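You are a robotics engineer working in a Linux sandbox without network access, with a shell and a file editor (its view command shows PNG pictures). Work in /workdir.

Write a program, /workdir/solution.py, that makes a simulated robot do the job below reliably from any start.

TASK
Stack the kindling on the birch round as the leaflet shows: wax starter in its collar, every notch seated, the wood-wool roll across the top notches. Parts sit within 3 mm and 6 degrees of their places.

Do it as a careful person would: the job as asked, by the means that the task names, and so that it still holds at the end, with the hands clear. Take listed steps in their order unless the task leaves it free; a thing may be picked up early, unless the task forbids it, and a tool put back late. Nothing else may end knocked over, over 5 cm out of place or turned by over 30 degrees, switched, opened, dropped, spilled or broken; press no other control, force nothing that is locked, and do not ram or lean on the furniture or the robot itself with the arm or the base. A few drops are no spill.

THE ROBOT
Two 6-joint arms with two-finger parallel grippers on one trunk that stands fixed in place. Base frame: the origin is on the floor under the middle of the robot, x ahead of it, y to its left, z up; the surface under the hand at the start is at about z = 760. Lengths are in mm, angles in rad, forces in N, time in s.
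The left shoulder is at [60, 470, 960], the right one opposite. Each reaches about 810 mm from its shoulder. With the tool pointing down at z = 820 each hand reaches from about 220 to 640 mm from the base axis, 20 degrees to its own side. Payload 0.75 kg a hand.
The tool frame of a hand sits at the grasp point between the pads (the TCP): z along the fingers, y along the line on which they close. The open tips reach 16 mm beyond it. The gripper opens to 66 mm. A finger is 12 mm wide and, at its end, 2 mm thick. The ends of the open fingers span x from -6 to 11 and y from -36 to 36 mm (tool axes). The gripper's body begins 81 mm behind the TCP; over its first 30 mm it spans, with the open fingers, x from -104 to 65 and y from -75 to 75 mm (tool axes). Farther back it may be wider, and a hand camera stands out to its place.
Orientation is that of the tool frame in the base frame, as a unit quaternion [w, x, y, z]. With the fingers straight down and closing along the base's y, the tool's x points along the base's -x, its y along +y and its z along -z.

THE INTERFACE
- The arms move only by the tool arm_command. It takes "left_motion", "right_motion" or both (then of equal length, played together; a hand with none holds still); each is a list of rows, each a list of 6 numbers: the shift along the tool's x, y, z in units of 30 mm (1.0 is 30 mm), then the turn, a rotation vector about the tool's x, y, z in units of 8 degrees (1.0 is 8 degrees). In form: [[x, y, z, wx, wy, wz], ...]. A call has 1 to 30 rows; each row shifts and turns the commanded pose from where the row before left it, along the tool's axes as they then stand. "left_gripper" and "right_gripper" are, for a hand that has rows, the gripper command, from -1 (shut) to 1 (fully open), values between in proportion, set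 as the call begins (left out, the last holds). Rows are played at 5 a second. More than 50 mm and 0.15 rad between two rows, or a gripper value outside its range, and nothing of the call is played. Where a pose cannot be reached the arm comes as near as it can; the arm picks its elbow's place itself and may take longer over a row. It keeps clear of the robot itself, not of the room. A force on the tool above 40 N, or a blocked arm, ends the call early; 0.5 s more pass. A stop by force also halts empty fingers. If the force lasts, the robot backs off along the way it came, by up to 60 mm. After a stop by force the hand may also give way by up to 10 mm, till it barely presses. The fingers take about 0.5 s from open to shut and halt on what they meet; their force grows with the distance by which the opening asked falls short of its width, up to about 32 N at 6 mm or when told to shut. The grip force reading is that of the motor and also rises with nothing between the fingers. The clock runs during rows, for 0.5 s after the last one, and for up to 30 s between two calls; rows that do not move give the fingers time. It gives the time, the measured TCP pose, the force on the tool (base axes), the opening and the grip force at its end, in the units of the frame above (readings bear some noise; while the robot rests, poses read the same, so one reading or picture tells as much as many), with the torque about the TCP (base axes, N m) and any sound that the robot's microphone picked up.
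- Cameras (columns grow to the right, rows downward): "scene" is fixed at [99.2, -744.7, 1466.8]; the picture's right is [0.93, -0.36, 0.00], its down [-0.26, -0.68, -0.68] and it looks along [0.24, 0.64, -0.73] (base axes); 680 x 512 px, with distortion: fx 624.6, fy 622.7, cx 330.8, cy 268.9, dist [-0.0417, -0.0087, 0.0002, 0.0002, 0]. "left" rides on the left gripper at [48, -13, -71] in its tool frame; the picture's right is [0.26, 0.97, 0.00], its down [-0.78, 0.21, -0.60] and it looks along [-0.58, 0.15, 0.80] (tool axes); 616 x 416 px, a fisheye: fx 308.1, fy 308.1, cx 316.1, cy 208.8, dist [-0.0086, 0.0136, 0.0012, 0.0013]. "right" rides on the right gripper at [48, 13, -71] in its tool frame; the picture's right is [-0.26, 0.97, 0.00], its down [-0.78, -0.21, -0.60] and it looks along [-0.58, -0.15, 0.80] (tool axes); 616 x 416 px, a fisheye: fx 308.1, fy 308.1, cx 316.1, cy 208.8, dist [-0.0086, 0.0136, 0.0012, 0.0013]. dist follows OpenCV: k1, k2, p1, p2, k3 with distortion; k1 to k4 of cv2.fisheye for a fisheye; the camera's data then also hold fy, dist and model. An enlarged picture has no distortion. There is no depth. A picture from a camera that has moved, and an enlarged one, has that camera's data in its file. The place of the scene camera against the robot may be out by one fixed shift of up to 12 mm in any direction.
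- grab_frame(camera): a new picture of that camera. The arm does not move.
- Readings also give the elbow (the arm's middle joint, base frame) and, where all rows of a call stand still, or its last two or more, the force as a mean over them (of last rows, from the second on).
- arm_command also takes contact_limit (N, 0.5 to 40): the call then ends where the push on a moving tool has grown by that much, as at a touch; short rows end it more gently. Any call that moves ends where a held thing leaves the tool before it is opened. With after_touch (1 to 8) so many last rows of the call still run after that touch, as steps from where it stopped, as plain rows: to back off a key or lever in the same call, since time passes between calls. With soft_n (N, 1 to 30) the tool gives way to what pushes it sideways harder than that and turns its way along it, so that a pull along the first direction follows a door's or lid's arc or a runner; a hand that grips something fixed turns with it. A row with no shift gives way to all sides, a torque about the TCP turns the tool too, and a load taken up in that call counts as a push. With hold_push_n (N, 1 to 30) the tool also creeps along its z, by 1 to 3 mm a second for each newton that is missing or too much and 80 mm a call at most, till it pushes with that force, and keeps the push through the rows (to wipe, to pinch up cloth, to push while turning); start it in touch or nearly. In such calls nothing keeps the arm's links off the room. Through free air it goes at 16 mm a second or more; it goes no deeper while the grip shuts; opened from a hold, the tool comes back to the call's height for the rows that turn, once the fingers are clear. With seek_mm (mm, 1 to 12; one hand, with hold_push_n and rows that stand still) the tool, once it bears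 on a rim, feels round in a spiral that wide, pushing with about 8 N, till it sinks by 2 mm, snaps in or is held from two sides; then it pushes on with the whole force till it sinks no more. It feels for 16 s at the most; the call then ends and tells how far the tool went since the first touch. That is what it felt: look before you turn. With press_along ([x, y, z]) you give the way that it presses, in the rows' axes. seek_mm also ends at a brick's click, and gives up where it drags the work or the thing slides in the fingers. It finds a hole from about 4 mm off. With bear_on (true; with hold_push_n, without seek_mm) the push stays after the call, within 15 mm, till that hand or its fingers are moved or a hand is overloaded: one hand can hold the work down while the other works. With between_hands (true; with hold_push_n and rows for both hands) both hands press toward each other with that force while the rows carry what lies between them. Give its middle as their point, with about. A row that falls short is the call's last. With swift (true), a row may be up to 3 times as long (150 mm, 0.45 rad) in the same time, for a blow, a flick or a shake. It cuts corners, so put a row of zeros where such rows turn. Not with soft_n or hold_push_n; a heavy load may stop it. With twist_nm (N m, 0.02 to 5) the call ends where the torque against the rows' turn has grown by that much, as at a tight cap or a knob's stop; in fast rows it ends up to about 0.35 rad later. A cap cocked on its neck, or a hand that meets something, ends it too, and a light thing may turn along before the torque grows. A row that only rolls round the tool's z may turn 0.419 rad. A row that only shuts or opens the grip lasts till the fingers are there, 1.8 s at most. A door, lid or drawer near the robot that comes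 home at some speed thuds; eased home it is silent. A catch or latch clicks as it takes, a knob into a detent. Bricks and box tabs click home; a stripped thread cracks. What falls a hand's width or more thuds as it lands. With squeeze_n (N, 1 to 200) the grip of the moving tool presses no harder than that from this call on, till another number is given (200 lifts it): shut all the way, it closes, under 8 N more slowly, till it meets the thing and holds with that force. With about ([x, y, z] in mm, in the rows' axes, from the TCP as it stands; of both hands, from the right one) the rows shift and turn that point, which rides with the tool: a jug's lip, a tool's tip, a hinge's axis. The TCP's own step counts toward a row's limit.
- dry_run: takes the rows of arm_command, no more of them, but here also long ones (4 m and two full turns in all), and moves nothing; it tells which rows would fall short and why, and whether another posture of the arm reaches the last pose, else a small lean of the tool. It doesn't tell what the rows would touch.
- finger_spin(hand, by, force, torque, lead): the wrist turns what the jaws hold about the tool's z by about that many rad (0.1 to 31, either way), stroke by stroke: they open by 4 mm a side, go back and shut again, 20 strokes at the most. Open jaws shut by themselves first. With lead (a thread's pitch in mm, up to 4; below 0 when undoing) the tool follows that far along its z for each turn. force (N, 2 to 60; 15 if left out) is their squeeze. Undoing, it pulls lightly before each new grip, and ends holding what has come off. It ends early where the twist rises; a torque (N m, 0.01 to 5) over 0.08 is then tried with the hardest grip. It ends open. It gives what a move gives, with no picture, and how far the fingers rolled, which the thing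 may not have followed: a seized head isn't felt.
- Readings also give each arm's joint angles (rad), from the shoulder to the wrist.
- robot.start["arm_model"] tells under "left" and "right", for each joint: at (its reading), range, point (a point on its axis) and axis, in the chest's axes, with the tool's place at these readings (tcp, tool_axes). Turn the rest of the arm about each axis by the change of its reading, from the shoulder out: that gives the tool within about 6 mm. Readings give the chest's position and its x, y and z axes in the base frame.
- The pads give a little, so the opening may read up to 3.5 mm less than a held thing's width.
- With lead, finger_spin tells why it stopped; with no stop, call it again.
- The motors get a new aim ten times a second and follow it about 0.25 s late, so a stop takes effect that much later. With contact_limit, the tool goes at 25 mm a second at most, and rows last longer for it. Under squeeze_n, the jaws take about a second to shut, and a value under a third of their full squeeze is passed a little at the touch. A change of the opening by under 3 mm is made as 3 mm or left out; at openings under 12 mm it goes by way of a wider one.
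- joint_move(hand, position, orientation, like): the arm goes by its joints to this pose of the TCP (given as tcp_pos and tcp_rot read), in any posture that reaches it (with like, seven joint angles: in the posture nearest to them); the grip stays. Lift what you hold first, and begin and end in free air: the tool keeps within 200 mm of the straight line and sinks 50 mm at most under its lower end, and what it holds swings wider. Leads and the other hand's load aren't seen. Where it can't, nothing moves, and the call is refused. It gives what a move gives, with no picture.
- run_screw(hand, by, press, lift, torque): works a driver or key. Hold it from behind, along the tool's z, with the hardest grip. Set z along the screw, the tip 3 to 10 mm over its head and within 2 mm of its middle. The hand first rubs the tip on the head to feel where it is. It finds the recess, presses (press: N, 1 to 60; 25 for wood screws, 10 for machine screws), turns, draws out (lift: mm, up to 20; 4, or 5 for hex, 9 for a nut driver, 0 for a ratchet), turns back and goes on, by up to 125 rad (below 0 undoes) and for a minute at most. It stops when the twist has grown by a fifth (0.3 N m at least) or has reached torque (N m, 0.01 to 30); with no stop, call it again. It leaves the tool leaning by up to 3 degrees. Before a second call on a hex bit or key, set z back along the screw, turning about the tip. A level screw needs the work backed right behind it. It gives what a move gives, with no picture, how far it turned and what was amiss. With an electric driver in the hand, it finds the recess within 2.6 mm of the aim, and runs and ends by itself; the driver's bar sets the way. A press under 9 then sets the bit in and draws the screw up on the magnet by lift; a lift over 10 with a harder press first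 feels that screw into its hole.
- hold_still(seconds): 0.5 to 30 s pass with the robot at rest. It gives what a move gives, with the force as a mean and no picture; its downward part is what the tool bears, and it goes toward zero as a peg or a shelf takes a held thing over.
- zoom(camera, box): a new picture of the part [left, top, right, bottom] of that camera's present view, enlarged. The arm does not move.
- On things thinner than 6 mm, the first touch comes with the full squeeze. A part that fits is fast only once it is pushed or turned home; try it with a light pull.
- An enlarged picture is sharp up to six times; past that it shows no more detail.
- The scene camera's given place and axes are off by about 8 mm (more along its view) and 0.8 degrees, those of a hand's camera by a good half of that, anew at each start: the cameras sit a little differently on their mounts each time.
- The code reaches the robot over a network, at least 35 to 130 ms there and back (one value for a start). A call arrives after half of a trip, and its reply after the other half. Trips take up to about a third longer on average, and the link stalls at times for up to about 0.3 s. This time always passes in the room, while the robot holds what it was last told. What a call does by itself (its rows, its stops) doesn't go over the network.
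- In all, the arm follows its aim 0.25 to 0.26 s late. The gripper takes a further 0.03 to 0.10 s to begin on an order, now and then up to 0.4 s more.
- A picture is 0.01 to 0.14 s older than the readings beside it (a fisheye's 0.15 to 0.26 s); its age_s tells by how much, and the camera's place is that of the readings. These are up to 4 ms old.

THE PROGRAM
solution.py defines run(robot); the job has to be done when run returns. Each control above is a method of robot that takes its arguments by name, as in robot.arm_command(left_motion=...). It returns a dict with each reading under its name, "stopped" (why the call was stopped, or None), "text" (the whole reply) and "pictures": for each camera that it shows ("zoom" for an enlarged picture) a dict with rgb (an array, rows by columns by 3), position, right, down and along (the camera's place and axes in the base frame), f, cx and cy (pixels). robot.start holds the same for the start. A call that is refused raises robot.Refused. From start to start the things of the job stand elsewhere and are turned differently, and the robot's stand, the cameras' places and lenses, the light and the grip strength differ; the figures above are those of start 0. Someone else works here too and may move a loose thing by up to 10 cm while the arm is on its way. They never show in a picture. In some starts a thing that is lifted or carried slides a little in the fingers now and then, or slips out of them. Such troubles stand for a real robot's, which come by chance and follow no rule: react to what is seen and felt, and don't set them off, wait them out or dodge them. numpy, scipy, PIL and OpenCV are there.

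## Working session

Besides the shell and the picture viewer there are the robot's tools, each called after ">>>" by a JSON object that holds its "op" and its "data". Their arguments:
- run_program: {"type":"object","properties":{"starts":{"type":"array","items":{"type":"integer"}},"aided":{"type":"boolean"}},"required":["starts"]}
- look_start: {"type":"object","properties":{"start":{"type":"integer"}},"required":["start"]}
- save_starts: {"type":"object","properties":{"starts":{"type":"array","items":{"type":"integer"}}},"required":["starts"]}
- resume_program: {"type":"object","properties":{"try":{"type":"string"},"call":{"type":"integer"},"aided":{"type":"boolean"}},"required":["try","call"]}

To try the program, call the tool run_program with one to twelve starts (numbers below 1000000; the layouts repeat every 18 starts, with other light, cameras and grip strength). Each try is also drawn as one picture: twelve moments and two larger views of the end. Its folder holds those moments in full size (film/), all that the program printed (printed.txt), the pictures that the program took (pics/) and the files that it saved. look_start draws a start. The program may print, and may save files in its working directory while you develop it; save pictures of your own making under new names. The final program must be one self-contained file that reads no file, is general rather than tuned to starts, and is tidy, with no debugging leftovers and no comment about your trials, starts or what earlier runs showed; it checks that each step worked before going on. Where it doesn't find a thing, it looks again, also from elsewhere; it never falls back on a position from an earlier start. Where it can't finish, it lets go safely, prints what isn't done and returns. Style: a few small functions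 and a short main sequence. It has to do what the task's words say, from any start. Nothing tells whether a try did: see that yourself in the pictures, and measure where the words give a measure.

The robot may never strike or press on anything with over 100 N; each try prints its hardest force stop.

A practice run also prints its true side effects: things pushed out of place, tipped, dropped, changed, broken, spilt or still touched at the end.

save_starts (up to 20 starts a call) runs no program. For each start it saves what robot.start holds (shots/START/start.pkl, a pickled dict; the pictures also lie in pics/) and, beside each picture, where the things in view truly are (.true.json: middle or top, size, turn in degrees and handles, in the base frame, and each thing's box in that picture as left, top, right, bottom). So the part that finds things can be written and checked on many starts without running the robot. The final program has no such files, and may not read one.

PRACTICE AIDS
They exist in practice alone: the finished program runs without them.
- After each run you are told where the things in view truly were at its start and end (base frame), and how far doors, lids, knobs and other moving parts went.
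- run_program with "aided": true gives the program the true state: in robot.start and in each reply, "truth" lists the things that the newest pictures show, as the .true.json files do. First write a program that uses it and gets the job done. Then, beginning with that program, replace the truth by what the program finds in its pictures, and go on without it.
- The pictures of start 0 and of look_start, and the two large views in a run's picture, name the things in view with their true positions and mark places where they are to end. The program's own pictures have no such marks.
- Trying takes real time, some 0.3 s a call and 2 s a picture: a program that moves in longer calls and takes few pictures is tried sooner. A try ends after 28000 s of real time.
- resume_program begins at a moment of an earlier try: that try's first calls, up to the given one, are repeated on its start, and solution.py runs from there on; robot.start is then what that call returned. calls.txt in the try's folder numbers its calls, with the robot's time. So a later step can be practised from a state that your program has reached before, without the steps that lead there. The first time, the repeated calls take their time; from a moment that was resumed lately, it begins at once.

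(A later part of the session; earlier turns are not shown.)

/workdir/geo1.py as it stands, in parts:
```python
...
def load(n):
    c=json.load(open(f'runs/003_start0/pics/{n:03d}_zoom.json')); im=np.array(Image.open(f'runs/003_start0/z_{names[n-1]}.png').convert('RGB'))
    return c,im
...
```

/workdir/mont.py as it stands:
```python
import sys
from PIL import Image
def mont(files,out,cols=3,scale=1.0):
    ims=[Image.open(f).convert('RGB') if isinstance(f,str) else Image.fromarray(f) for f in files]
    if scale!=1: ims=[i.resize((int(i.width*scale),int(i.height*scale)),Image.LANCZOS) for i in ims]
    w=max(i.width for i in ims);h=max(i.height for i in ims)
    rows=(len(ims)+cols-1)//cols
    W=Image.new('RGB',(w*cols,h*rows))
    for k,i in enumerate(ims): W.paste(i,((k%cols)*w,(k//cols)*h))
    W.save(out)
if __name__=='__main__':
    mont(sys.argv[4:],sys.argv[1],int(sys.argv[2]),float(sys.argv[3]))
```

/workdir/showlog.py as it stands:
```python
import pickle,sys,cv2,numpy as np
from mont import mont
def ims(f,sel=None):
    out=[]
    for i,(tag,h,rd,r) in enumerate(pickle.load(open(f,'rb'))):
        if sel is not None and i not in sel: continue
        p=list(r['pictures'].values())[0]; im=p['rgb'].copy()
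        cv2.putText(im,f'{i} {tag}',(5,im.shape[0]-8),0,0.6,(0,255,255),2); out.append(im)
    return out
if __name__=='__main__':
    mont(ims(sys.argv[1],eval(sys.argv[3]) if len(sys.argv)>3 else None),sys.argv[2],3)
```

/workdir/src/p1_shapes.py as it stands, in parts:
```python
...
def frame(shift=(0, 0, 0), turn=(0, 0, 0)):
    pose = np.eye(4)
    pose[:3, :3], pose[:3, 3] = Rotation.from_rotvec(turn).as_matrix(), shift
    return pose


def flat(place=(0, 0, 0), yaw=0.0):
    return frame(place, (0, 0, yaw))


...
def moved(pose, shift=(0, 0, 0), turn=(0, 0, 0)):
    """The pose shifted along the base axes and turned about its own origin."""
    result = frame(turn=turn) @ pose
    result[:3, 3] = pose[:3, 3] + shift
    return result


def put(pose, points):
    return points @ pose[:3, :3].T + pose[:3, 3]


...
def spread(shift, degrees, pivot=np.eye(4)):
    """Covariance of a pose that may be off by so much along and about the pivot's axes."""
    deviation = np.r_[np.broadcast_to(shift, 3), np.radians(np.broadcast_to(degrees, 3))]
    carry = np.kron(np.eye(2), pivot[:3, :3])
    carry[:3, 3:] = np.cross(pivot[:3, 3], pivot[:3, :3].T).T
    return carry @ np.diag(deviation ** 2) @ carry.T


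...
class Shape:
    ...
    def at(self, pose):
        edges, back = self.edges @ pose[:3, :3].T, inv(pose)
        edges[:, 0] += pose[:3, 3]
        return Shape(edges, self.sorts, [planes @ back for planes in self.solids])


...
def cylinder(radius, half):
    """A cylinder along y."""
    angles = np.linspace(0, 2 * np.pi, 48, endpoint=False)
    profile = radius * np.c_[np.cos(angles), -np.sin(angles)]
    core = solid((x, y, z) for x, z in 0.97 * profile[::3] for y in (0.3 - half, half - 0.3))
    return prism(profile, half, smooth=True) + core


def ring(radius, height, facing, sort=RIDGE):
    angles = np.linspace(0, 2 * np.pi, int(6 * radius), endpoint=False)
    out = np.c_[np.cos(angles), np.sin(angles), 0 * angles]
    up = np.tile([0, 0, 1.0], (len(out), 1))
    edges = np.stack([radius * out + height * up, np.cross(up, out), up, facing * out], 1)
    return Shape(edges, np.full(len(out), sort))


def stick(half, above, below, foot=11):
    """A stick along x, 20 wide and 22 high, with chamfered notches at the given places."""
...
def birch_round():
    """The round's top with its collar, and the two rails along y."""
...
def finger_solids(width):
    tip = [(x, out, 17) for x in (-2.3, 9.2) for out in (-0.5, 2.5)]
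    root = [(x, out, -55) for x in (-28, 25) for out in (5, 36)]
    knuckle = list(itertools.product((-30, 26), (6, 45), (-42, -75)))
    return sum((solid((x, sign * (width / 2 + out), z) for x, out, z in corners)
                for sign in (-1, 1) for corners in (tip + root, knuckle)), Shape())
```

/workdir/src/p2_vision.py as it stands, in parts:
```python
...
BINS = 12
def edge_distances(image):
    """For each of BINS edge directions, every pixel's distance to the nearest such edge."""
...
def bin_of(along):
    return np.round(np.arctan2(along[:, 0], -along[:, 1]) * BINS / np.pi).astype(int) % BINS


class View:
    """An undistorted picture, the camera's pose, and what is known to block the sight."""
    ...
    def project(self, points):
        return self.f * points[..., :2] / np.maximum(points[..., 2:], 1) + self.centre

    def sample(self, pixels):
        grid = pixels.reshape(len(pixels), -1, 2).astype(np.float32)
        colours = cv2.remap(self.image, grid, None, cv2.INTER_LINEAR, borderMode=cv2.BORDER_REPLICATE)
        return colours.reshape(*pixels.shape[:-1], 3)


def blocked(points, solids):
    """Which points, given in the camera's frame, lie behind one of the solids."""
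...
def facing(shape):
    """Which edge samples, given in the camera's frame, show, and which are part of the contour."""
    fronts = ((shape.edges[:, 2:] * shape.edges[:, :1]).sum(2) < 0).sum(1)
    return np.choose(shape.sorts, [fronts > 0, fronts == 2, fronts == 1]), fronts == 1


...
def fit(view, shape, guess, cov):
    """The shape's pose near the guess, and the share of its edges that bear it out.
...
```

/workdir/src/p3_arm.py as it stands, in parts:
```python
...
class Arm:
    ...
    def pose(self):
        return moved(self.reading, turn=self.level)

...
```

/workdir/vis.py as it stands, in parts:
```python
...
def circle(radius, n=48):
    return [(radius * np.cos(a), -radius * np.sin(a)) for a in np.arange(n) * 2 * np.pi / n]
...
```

```bash
cd /workdir/src && cat > p1b_kit.py <<'E'


# ---------------------------------------------------------------- the kit

@dataclass
class Kind:
    name: str
    shape: Shape
    size: tuple
    tint: tuple             # log(red / green), log(green / blue)
    bite: float = 10        # the TCP above the part's middle when it is held
    squeeze: float = 200
    play: float = 1.0       # how well it has to be lined up with its seat


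ROUND = Kind('birch round', birch_round(), (222, 222, 0), (0.17, 0.38))
WAX = Kind('wax starter', cylinder(20, 12).at(frame(turn=(np.pi / 2, 0, 0))), (40, 40, 24), (0.5, 0.85), 14, 14, 0.6)
OAK = Kind('oak stick', stick(91, (-47, 47), (-65, 65)), (182, 20, 22), (0.38, 0.46))
BIRCH = Kind('birch stick', stick(82, (-38, 38), (-56, 56)), (164, 20, 22), (0.06, 0.19))
CHERRY = Kind('cherry stick', stick(73, (-29, 29), (-47, 47)), (146, 20, 22), (0.72, 0.33))
PINE = Kind('pine stick', stick(64, (0,), (-38, 38)), (128, 20, 22), (0.14, 0.66))
ROLL = Kind('wood-wool roll', cylinder(13, 45).at(flat(yaw=np.pi / 2)), (90, 26, 26), (0.22, 0.55), 8, 10)

# The leaflet's steps, each with its seat in the frame of the round's top.
STEPS = [(WAX, flat((0, 0, 11.6))),
         *((OAK, flat((0, y, 20.4))) for y in (-56, 56)),
         *((BIRCH, flat((x, 0, 34.4), np.pi / 2)) for x in (47, -47)),
         *((CHERRY, flat((0, y, 48.4))) for y in (-38, 38)),
         *((PINE, flat((x, 0, 62.4), np.pi / 2)) for x in (29, -29)),
         (ROLL, flat((0, 0, 82.9)))]

TABLE_TOP, TRAY_FLOOR, ROUND_TOP = 760, 765, 790.6
DECK = flat((120, 0, 833), np.pi / 2)
E
cat > p2b_spot.py <<'E'


def likeness(colours, kind):
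    tone = np.log(colours + 8)
    miss = norm(tone[..., :2] - tone[..., 1:] - kind.tint, axis=-1) / (0.08 + 0.15 * norm(kind.tint))
    return np.exp(-0.5 * miss ** 2).astype(np.float32)


def colour_points(kind):
    """Points within the part's outline as seen from above, and points just around it."""
    if kind in (ROUND, WAX):
        return ring(12, 0, 1).edges[::6, 0, :2] * kind.size[0] / 32, ring(12, 0, 1).edges[::4, 0, :2] * kind.size[0] / 16
    x, y = kind.size[0] / 2, kind.size[1] / 2
    inside = itertools.product(np.linspace(5 - x, x - 5, 12), (-y / 2, y / 2))
    around = [*itertools.product(np.linspace(-x, x, 4), (-y - 14, y + 14)),
              *itertools.product((-x - 16, -x - 9, x + 9, x + 16), (-y / 2, y / 2))]
    return np.array(list(inside)), np.array(around)


def candidates(view, kind, height):
    """Likely poses of a thing whose middle is at this height, from its outline and colour in a top view."""
    cell, half, pad = 2.0, 130, 90
    top = height + kind.size[2] / 2 * (kind is not ROLL)
    ahead = view.camera[:3, 3] + view.camera[:3, 2] * (60, 60, 0)
    span = cell * np.arange(-half, half)
    ground = np.stack(np.meshgrid(ahead[0] + span, ahead[1] + span, [top]), -1).reshape(-1, 3)
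    seen = put(inv(view.camera), ground)
    pixels = view.project(seen)
    shows = (pixels > 1).all(1) & (pixels < view.size - 2).all(1)
    shows &= ~blocked(seen, view.hidden.at(inv(view.camera)).solids)
    image = view.sample(pixels.reshape(2 * half, 2 * half, 2))
    layers = np.r_[1 / (1 + (edge_distances(image) / 1.5) ** 2), [likeness(image, kind)]]
    layers = np.where(shows.reshape(image.shape[:2]), layers, np.float32(0.3))
    layers = np.pad(layers, ((0, 0), (pad, pad), (pad, pad)), constant_values=0.3)

    def mean(which, points):
        corners = np.round(points / cell).astype(int) + pad
        return sum(layers[k, v:v + 2 * half, u:u + 2 * half] for k, (u, v) in zip(which, corners)) / len(points)

    edges = kind.shape.edges[facing(kind.shape.at(frame((0, 0, -5000))))[0]]
    edges = edges[abs(edges[:, 1, 2]) < 0.5]
    edges = edges[::len(edges) // 90 + 1]
    yaws = np.radians([0] if kind is WAX else np.arange(-90, 90, 3))
    scores = []
    for yaw in yaws:
        turn = flat(yaw=yaw)[:2, :2].T
        inside, around = (mean(itertools.repeat(BINS), points @ turn) for points in colour_points(kind))
        scores.append(mean(bin_of(edges[:, 1, :2] @ turn), edges[:, 0, :2] @ turn) + 0.6 * inside - 0.3 * around)
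    score, which = np.max(scores, 0).ravel(), np.argmax(scores, 0).ravel()
    for _ in range(4):
        best = np.argmax(score)
        yield score[best], flat((*ground[best, :2], height), yaws[which[best]])
        score[norm(ground - ground[best], axis=1) < kind.size[0] / 4 + 10] = 0
E
cd .. && cat > dev.py <<'E'
import pickle,time,glob,json,re,os
for f in ('p1_shapes','p1b_kit','p2_vision','p2b_spot','p3_arm'): exec(compile(open(f'/workdir/src/{f}.py').read(),f'/workdir/src/{f}.py','exec'))
from mont import mont
np.set_printoptions(precision=2,suppress=True,linewidth=200)
LAST={}
def DEBUG_FIT(view,pose,points,hit,shares): LAST.update(px=view.project(put(pose,points)),hit=hit,shares=shares)
def view_of(e,level=np.zeros(3)):
    p={**e['pic'],'rgb':cv2.imdecode(e['pic']['rgb'],1)};pose=moved(e['read'],turn=e.get('level',level))
    v=View(p,pose@e['mount'],finger_solids(e['width']).at(pose));v.rgb=p['rgb'];v.hand=pose;return v
def draw(v,im=None,info=None):
    im=v.rgb.copy() if im is None else im;info=info or LAST
    for p,h in zip(info['px'],info['hit']): cv2.circle(im,tuple(int(x) for x in p*16),16,(0,90,255) if h else (255,0,255),-1,cv2.LINE_AA,4)
    return im
def truth(s):
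    out=[]
    for f in glob.glob(f'shots/{s%18}/pics/*.true.json'):
        for t in json.load(open(f))['things']:
            if not any(t['centre']==o['centre'] for o in out): out.append(t)
    return out
E
cat > t10.py <<'E'
from dev import *
ims=[]
for s in (0,13):
    L=pickle.load(open(f'runs/007_start{s}/log.pkl','rb'));T=truth(s)
    for i,e in enumerate(L):
        v=view_of(e);im=v.rgb.copy();t0=time.time();line_=f'{s}/{i} {e["read"][:2,3].round()}'
        for kind in (ROUND,WAX,OAK,BIRCH,CHERRY,PINE,ROLL):
            h=ROUND_TOP if kind is ROUND else 765+kind.size[2]/2
            tr=np.array([t['centre'] for t in T if kind.name in t['name']])
            line_+=' |'+kind.name[:3]
            for sc,g in list(candidates(v,kind,h))[:2]:
                d=norm(tr[:,:2]-g[:2,3],axis=1).min()
                if sc<.75: continue
                p,q=fit(v,kind.shape,g,spread((4,4,5),(2,2,2))+spread(2,3,inv(g)@v.camera)*.3)
                line_+=f' {sc:.2f}/{q:.2f}'+('*' if d<25 else '')
                if q>.5: draw(v,im)
        print(line_,'%.1f'%(time.time()-t0));ims.append(im)
mont([ims[i] for i in (1,2,7,8,13,14)],'pics/m1.png',3)
E
python t10.py
```

```text
0/0 [328. 479.] |bir |wax |oak 1.03/0.91* 0.76/0.50 |bir 0.76/0.50 |che 1.08/0.94* 0.80/0.74 |pin 0.83/0.22 0.83/0.26 |woo 1.09/0.25 1.07/0.69 1.8
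0/1 [328. 281.] |bir |wax 0.82/0.94* |oak 1.29/0.98* 0.86/0.38 |bir 1.03/0.65* 0.85/0.51 |che 1.31/1.00* 0.90/0.30 |pin 0.89/0.85 0.86/0.91 |woo 1.19/0.59 1.16/0.51 1.8
0/2 [331.  80.] |bir 0.96/0.86* |wax 1.41/0.93* 0.96/0.74 |oak 0.91/0.88* 0.87/0.52 |bir 1.05/0.81* 0.79/0.56 |che 1.08/0.91* 0.80/0.88 |pin 1.13/0.97* 0.77/0.19 |woo 1.07/0.04 1.06/0.45 2.0
0/3 [430.  80.] |bir 0.83/0.56* 0.77/0.17 |wax 1.04/0.67* 0.80/0.61 |oak 0.88/0.42 0.76/0.90* |bir 1.11/0.84* 0.85/0.63 |che 1.07/0.71* 0.84/0.30 |pin 1.00/0.53* 0.80/0.96 |woo 1.14/0.70 1.10/0.46 2.1
0/4 [430. 279.] |bir 0.76/0.19 |wax |oak 1.05/0.95* 0.87/0.19 |bir 0.78/0.90* |che 1.06/0.95* 0.92/0.13 |pin 0.89/0.89 0.78/0.22 |woo 1.20/0.65 1.02/0.62 1.9
0/5 [429. 477.] |bir 0.86/0.27 |wax |oak 0.82/0.13 0.81/0.36 |bir |che |pin 0.94/0.30 0.83/0.18 |woo 1.06/0.68 1.01/0.10 1.6
0/6 [ 329. -481.] |bir |wax 0.83/0.35 |oak 1.21/0.92* 0.83/0.82 |bir 0.89/0.89* 0.87/0.40 |che 0.91/0.94* |pin 0.83/0.79 0.77/0.42 |woo 1.01/0.21 1.00/0.43 1.7
0/7 [ 326. -282.] |bir |wax 0.86/0.52 |oak 1.19/0.95* 0.83/0.61 |bir 0.95/0.39 0.88/0.42 |che 1.30/0.31* 0.87/0.65 |pin 1.26/0.86* 0.85/0.81 |woo 1.36/0.36* 1.17/0.64 1.8
0/8 [329. -83.] |bir 1.09/0.88* 0.76/0.35 |wax 1.46/0.94* 0.94/0.64 |oak 0.86/0.31 0.80/0.21 |bir 0.87/0.37 0.86/0.54 |che 0.96/0.86* 0.87/0.78 |pin 0.78/0.46 |woo 1.12/0.38 1.10/0.74 2.0
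0/9 [431. -80.] |bir 0.99/0.85* 0.85/0.32 |wax 0.93/1.00 0.75/0.61 |oak 0.86/0.32 |bir 0.87/0.26 0.87/0.41 |che 1.18/0.62* 0.82/0.75 |pin 0.84/0.60 0.78/0.08 |woo 1.24/0.57* 1.10/0.37 1.9
0/10 [ 431. -281.] |bir |wax 0.80/0.69 |oak 1.21/0.93* 0.91/0.81 |bir 1.05/0.95* 0.91/0.58 |che 1.18/0.99* 0.92/0.65 |pin 1.24/0.90* 0.82/0.69 |woo 1.31/1.00* 1.15/0.78 1.8
0/11 [ 432. -480.] |bir 0.76/0.14 |wax 0.76/0.34 |oak 0.94/0.93* 0.84/0.40 |bir 0.88/0.99* 0.82/0.31 |che 0.76/0.90* |pin 0.82/0.73 0.77/0.10 |woo 1.03/0.34 0.99/0.50 1.8
13/0 [329. 478.] |bir |wax 1.46/0.98* |oak 1.15/0.96* 0.82/0.43 |bir 0.97/0.94* 0.84/0.19 |che 1.28/0.95* 0.88/0.33 |pin 1.15/0.99* |woo 1.08/0.85 1.01/0.62 1.7
13/1 [328. 282.] |bir 1.01/0.84* |wax 1.50/0.96* 0.89/0.72 |oak 0.88/0.28 |bir 0.91/0.70 0.79/0.41 |che |pin 1.01/0.95* |woo 1.01/0.18 1.01/0.60* 1.6
13/2 [333.  81.] |bir 0.97/0.91* |wax 0.91/0.71 0.85/0.75 |oak 1.09/0.95* 0.94/0.68 |bir 0.82/0.50 0.77/0.44 |che 1.15/0.93* 0.90/0.40 |pin 1.26/0.72* 0.77/0.61 |woo 1.31/0.78* 1.10/0.51 1.8
13/3 [432.  81.] |bir 0.76/0.14 0.75/0.86* |wax 0.92/0.69 0.83/0.64 |oak 0.86/0.60 0.83/0.12 |bir |che 0.86/0.68* 0.84/0.13 |pin 0.75/0.96* 0.75/0.80 |woo 1.06/0.27 1.05/0.63 1.9
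13/4 [432. 277.] |bir |wax 1.17/0.91* 0.77/0.77 |oak 0.89/0.21 |bir 0.77/0.62 0.77/0.85 |che |pin 1.25/0.75* 0.79/0.52 |woo 1.03/0.27 1.02/0.47 1.6
13/5 [431. 479.] |bir |wax 1.00/0.53* |oak 1.00/0.97* 0.84/0.43 |bir 0.92/0.97* |che 1.17/1.00* 0.90/0.40 |pin 1.04/0.95* |woo 1.03/0.75 1.00/0.22 1.7
13/6 [ 328. -478.] |bir 0.77/0.13 |wax 0.95/0.41 |oak 0.86/0.43 0.82/0.17 |bir |che 0.76/0.03 |pin 0.78/0.25 |woo 1.07/0.49 0.97/0.11 1.6
13/7 [ 326. -280.] |bir |wax |oak 1.04/0.91* 0.88/0.18 |bir 0.81/0.79 0.79/0.46 |che |pin 0.96/0.90* 0.81/0.52 |woo 1.11/0.22 1.09/0.00 1.6
13/8 [330. -80.] |bir |wax 0.81/0.41 |oak 1.30/0.42* 0.94/0.31 |bir 0.99/0.87* 0.85/0.44 |che 1.27/0.58* 0.83/0.20 |pin 0.98/0.39* 0.82/0.65 |woo 1.06/0.27* 0.99/0.47 1.6
13/9 [429. -83.] |bir |wax |oak 1.01/0.97* 0.92/0.47 |bir 0.95/0.83* 0.81/0.53 |che 0.98/0.98* 0.90/0.55 |pin 1.00/0.32* 0.86/0.91 |woo 1.16/0.25 1.04/0.67 1.7
13/10 [ 429. -279.] |bir |wax |oak 0.90/0.27 0.87/0.15 |bir |che |pin 0.84/0.34 0.81/0.20 |woo 1.07/0.09 1.05/0.31 1.5
13/11 [ 433. -478.] |bir |wax |oak 0.88/0.13 0.84/0.01 |bir |che |pin 0.79/0.14 0.76/0.05 |woo 1.07/0.05 1.06/0.39 1.4
```

View /workdir/pics/m1.png

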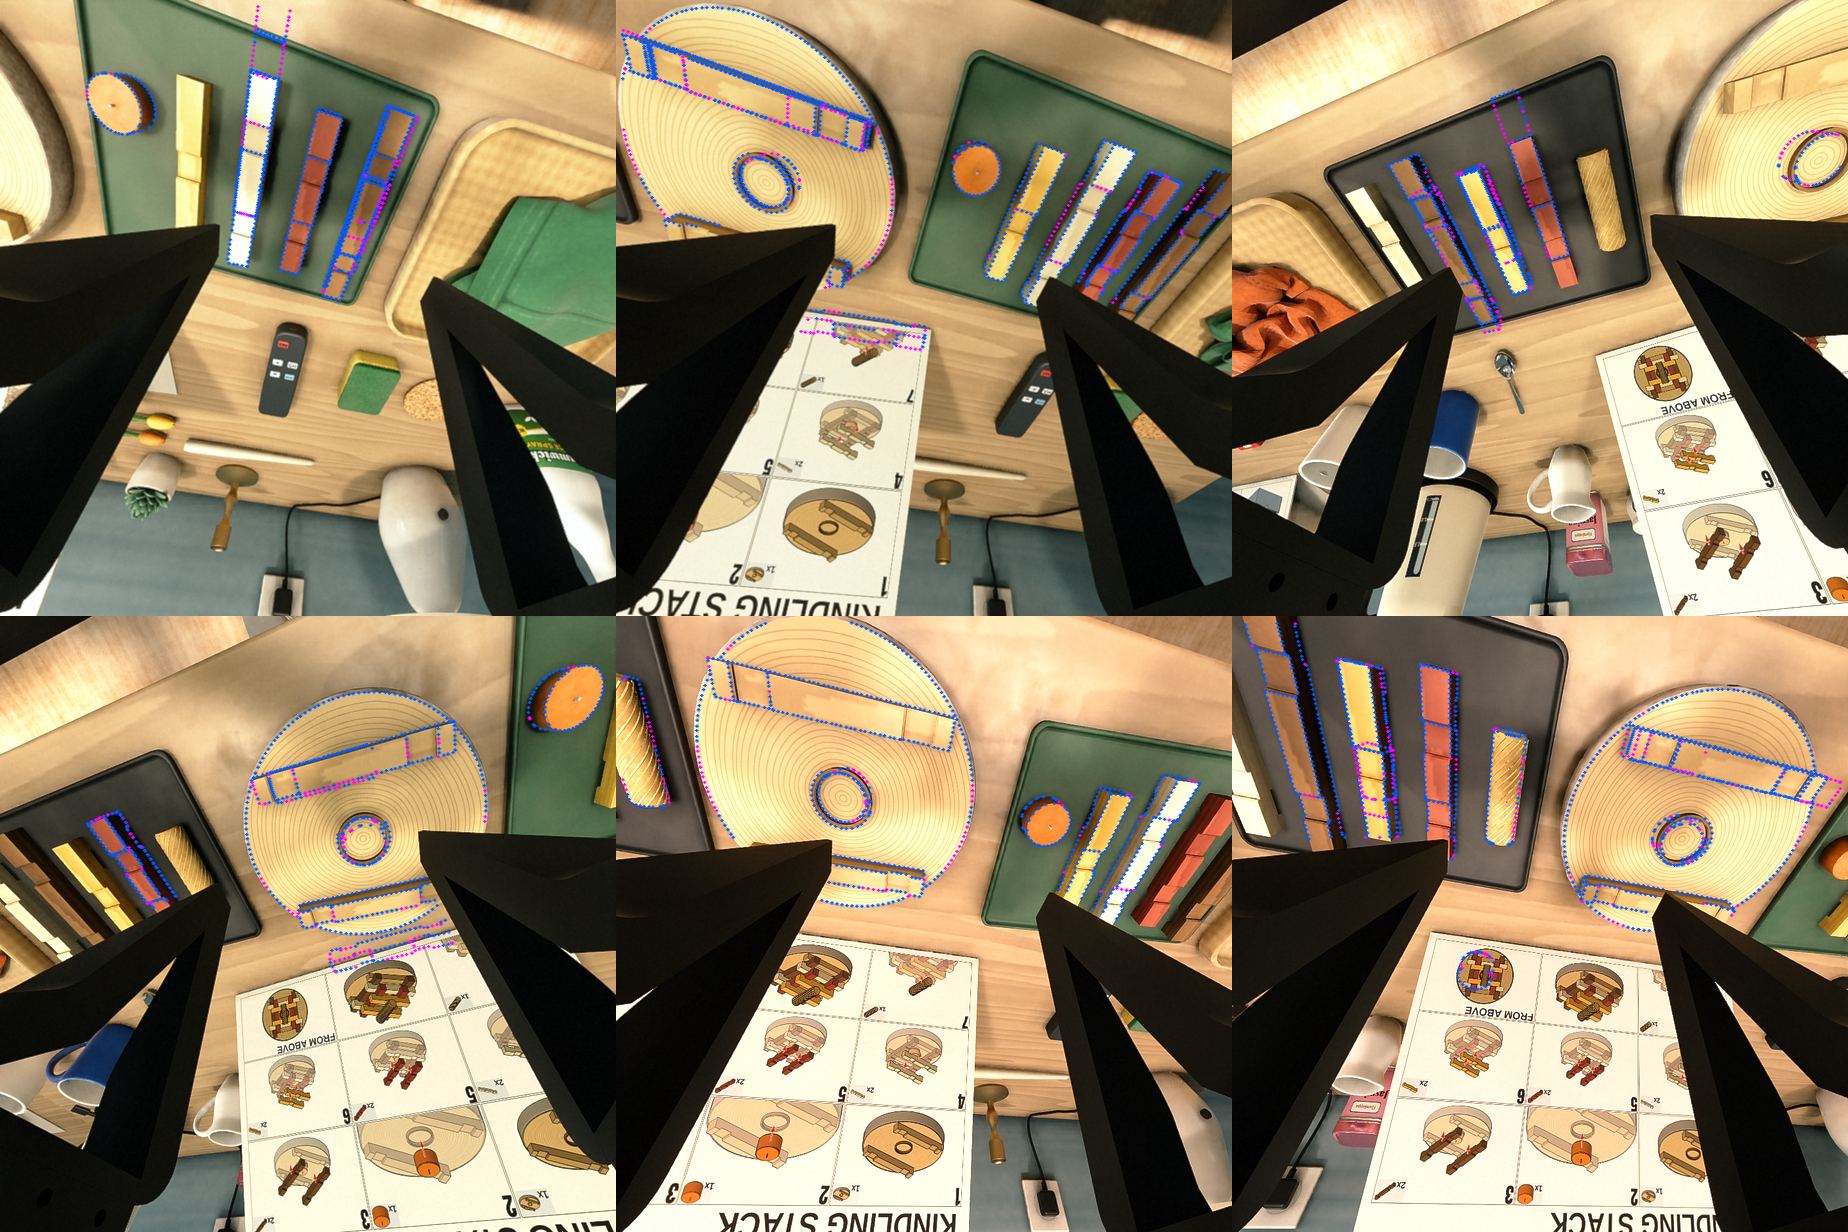

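```bash
cd /workdir && tail -n 9 runs/005_start0/printed.txt | cut -c1-260; tail -n 9 runs/005_start13/printed.txt | cut -c1-260; tail -n 14 runs/005_start0/solution.py; grep -n -i "short\|clear\|itself" runs/00[45]_start*/printed.txt | cut -c1-330 | head -12; ls runs/005_start0/film; python - <<'E'
import pickle
from mont import mont
from showlog import ims
L=pickle.load(open('runs/005_start0/log.pkl','rb'))
print([(i,l[0]) for i,l in enumerate(L)][22:])
print(L[27][2]['text'][:900])
import glob
mont(ims('runs/005_start0/log.pkl',[25,27])+[sorted(glob.glob('runs/005_start0/film/*'))[-2]],'pics/m1.png',3)
E
```

```text
right joints allow a turn about the tool's z of: [3.142, -2.793]
chest position: [0.1, -0.0, 959.9]
chest axes: [[1.0, 0.0, 0.0], [0.0, 1.0, 0.0], [0.0, 0.0, 1.0]]
right [120.   0. 852.] 90 err [2.3 0.2 1.9] 49.2 0.0 [0.1, -0.2, 1.3] None
pic time 0.6303584575653076
right [120. -45. 920.] 90 err [ 1.   1.7 -7.3] 66.0 0.0 [1.1, 8.1, -1.1] None
[100, 0, 516, 416] 0.99 times; it has an f, cx and cy of its own {'f': 305.9, 'cx': 325.1, 'cy': 309.6} (616, 616, 3)
pic time 1.2790324687957764
[{'name': 'notched birch stick', 'centre': [125.0, -8.0, 844.0], 'size': [164.0, 20.0, 22.0], 'yaw': -93.0, 'tilt': 0, 'foot_top_z': [833.0, 855.0]}, {'name': 'notched birch stick', 'centre': [368.0, 211.0, 776.0], 'size': [164.0, 20.0, 22.0], 'yaw': 177.0, 't
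left joints allow a turn about the tool's z of: [2.793, -3.142]
chest position: [0.1, 0.2, 960.1]
chest axes: [[1.0, 0.0, 0.0], [0.0, 1.0, 0.0], [0.0, 0.0, 1.0]]
left [120.   0. 852.] -90 err [1.4 1.7 0.9] 49.2 0.1 [0.1, 1.5, 2.7] None
pic time 0.644289493560791
left [120.  45. 920.] -90 err [  1.3   0.4 -10.2] 65.9 0.0 [1.5, -7.4, -3.1] None
[100, 0, 516, 416] 0.99 times; it has an f, cx and cy of its own {'f': 305.9, 'cx': 325.1, 'cy': 309.6} (616, 616, 3)
pic time 1.238204002380371
[{'name': 'notched birch stick', 'centre': [370.0, -168.0, 776.0], 'size': [164.0, 20.0, 22.0], 'yaw': -180.0, 'tilt': 0, 'foot_top_z': [765.0, 787.0]}, {'name': 'notched birch stick', 'centre': [124.0, 1.0, 844.0], 'size': [164.0, 20.0, 22.0], 'yaw': 86.0, 't
    go(h,[st[0],st[1],880]); snap(h,'lift',[[100,0,516,416],[220,0,420,200]])
    go(h,[rd[0],rd[1]+s*56,880]); snap(h,'over880',[[100,0,516,416]])
    go(h,[rd[0],rd[1]+s*56,845]); snap(h,'over845',[[100,0,516,416]])
    go(h,[rd[0],rd[1],880],yaw=-90*s); snap(h,'over880r',[[100,0,516,416]])
    go(h,[rd[0]-47,rd[1],850],yaw=-90*s); snap(h,'over850r',[[100,0,516,416]])
    go(h,[rd[0]-47,rd[1],910],yaw=-90*s)
    go(h,[120,0,910],yaw=-90*s); snap(h,'deck910')
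    for z in (880,870,865,860,856,852):
        r=go(h,[120,0,z],yaw=-90*s)
    print(r['text'])
    go(h,[120,0,852],yaw=-90*s,g=0.5);snap(h,'deckopen')
    go(h,[120,s*45,920],yaw=-90*s,g=1);snap(h,'deck920',[[100,0,516,416]])
    r=robot.grab_frame(camera='scene');print([t for t in r['truth'] if 'birch stick' in t['name']])
    pickle.dump(log,open('log.pkl','wb'))
runs/004_start0/printed.txt:5:100 840 left hand would fall short: row 1 (row 1: the arm would meet the robot's body; short by 13.0 mm and 0.0 rad; no clear posture reaches the last pose from here)
runs/004_start0/printed.txt:6:100 830 left hand would fall short: row 1 (row 1: the arm would meet the robot's body; short by 25.0 mm and 0.0 rad; no clear posture reaches the last pose from here)
runs/004_start0/printed.txt:7:100 820 left hand would fall short: row 1 (row 1: the arm would meet the robot's body; short by 38.0 mm and 0.0 rad; no clear posture reaches the last pose from here)
runs/004_start0/printed.txt:9:(400, -40, 820) left hand would fall short: row 1 (row 1: joint 2 at its end (1 is at the shoulder); short by 30.0 mm and 0.0 rad; no clear posture reaches the last pose from here; it does with the tool turned by [-0.524, 0.0, 0.0] rad about the base axes)
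runs/004_start0/printed.txt:10:(370, -60, 800) left hand would fall short: row 1 (row 1: joint 2 at its end (1 is at the shoulder); short by 30.0 mm and 0.0 rad; no clear posture reaches the last pose from here; it does with the tool turned by [-0.524, 0.0, 0.0] rad about the base axes)
runs/004_start0/printed.txt:11:(460, 20, 850) left hand would fall short: row 1 (row 1: joint 2 at its end (1 is at the shoulder); short by 12.0 mm and 0.0 rad; no clear posture reaches the last pose from here; it does with the tool turned by [-0.192, -0.192, 0.0] rad about the base axes)
runs/004_start0/printed.txt:12:(480, 40, 900) left hand would fall short: row 1 (row 1: the arm is stretched; short by 32.0 mm and 0.0 rad; no clear posture reaches the last pose from here; it does with the tool turned by [-0.524, 0.0, 0.0] rad about the base axes)
00_0s.png
01_6s.png
02_6s.png
03_11s.png
04_17s.png
05_25s.png
06_25s.png
07_30s.png
08_36s.png
09_40s.png
10_40s.png
11_40s.png
[(22, 'over850r'), (23, 'over850rz'), (24, 'deck910'), (25, 'deckopen'), (26, 'deck920'), (27, 'deck920z')]
time: 40.1
left_tcp_pos: [298.1, 329.9, 949.0]
left_tcp_rot: [-0.003, 0.0, 1.0, -0.005]
left_wrist_force: [0.2, -0.6, 0.1]
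left_wrist_torque: [0.02, 0.02, 0.03]
left_grip_width: 66.0
left_grip_force: 0.1
left_joint angles: [0.524, -0.197, 0.0, 2.168, 0.012, 1.169, 0.517]
left_elbow: [59.9, 469.9, 1265.9]
right_tcp_pos: [121.0, -43.3, 912.7]
right_tcp_rot: [0.001, 0.708, -0.706, 0.01]
right_wrist_force: [1.1, 8.1, -1.1]
right_wrist_torque: [0.16, -0.05, -0.01]
right_grip_width: 66.0
right_grip_force: 0.0
right_joint angles: [1.435, 0.335, 0.0, 1.614, -0.014, 1.206, -0.134]
right_elbow: [80.9, -316.0, 1224.0]
right joints allow a turn about the tool's z of: [3.142, -2.793]
chest position: [0.1, -0.0, 959.9]
chest axes: [[1.0, 0.0, 0.0], [0.0, 1.0, 0.0], [0.0, 0.0, 1.0]]
```

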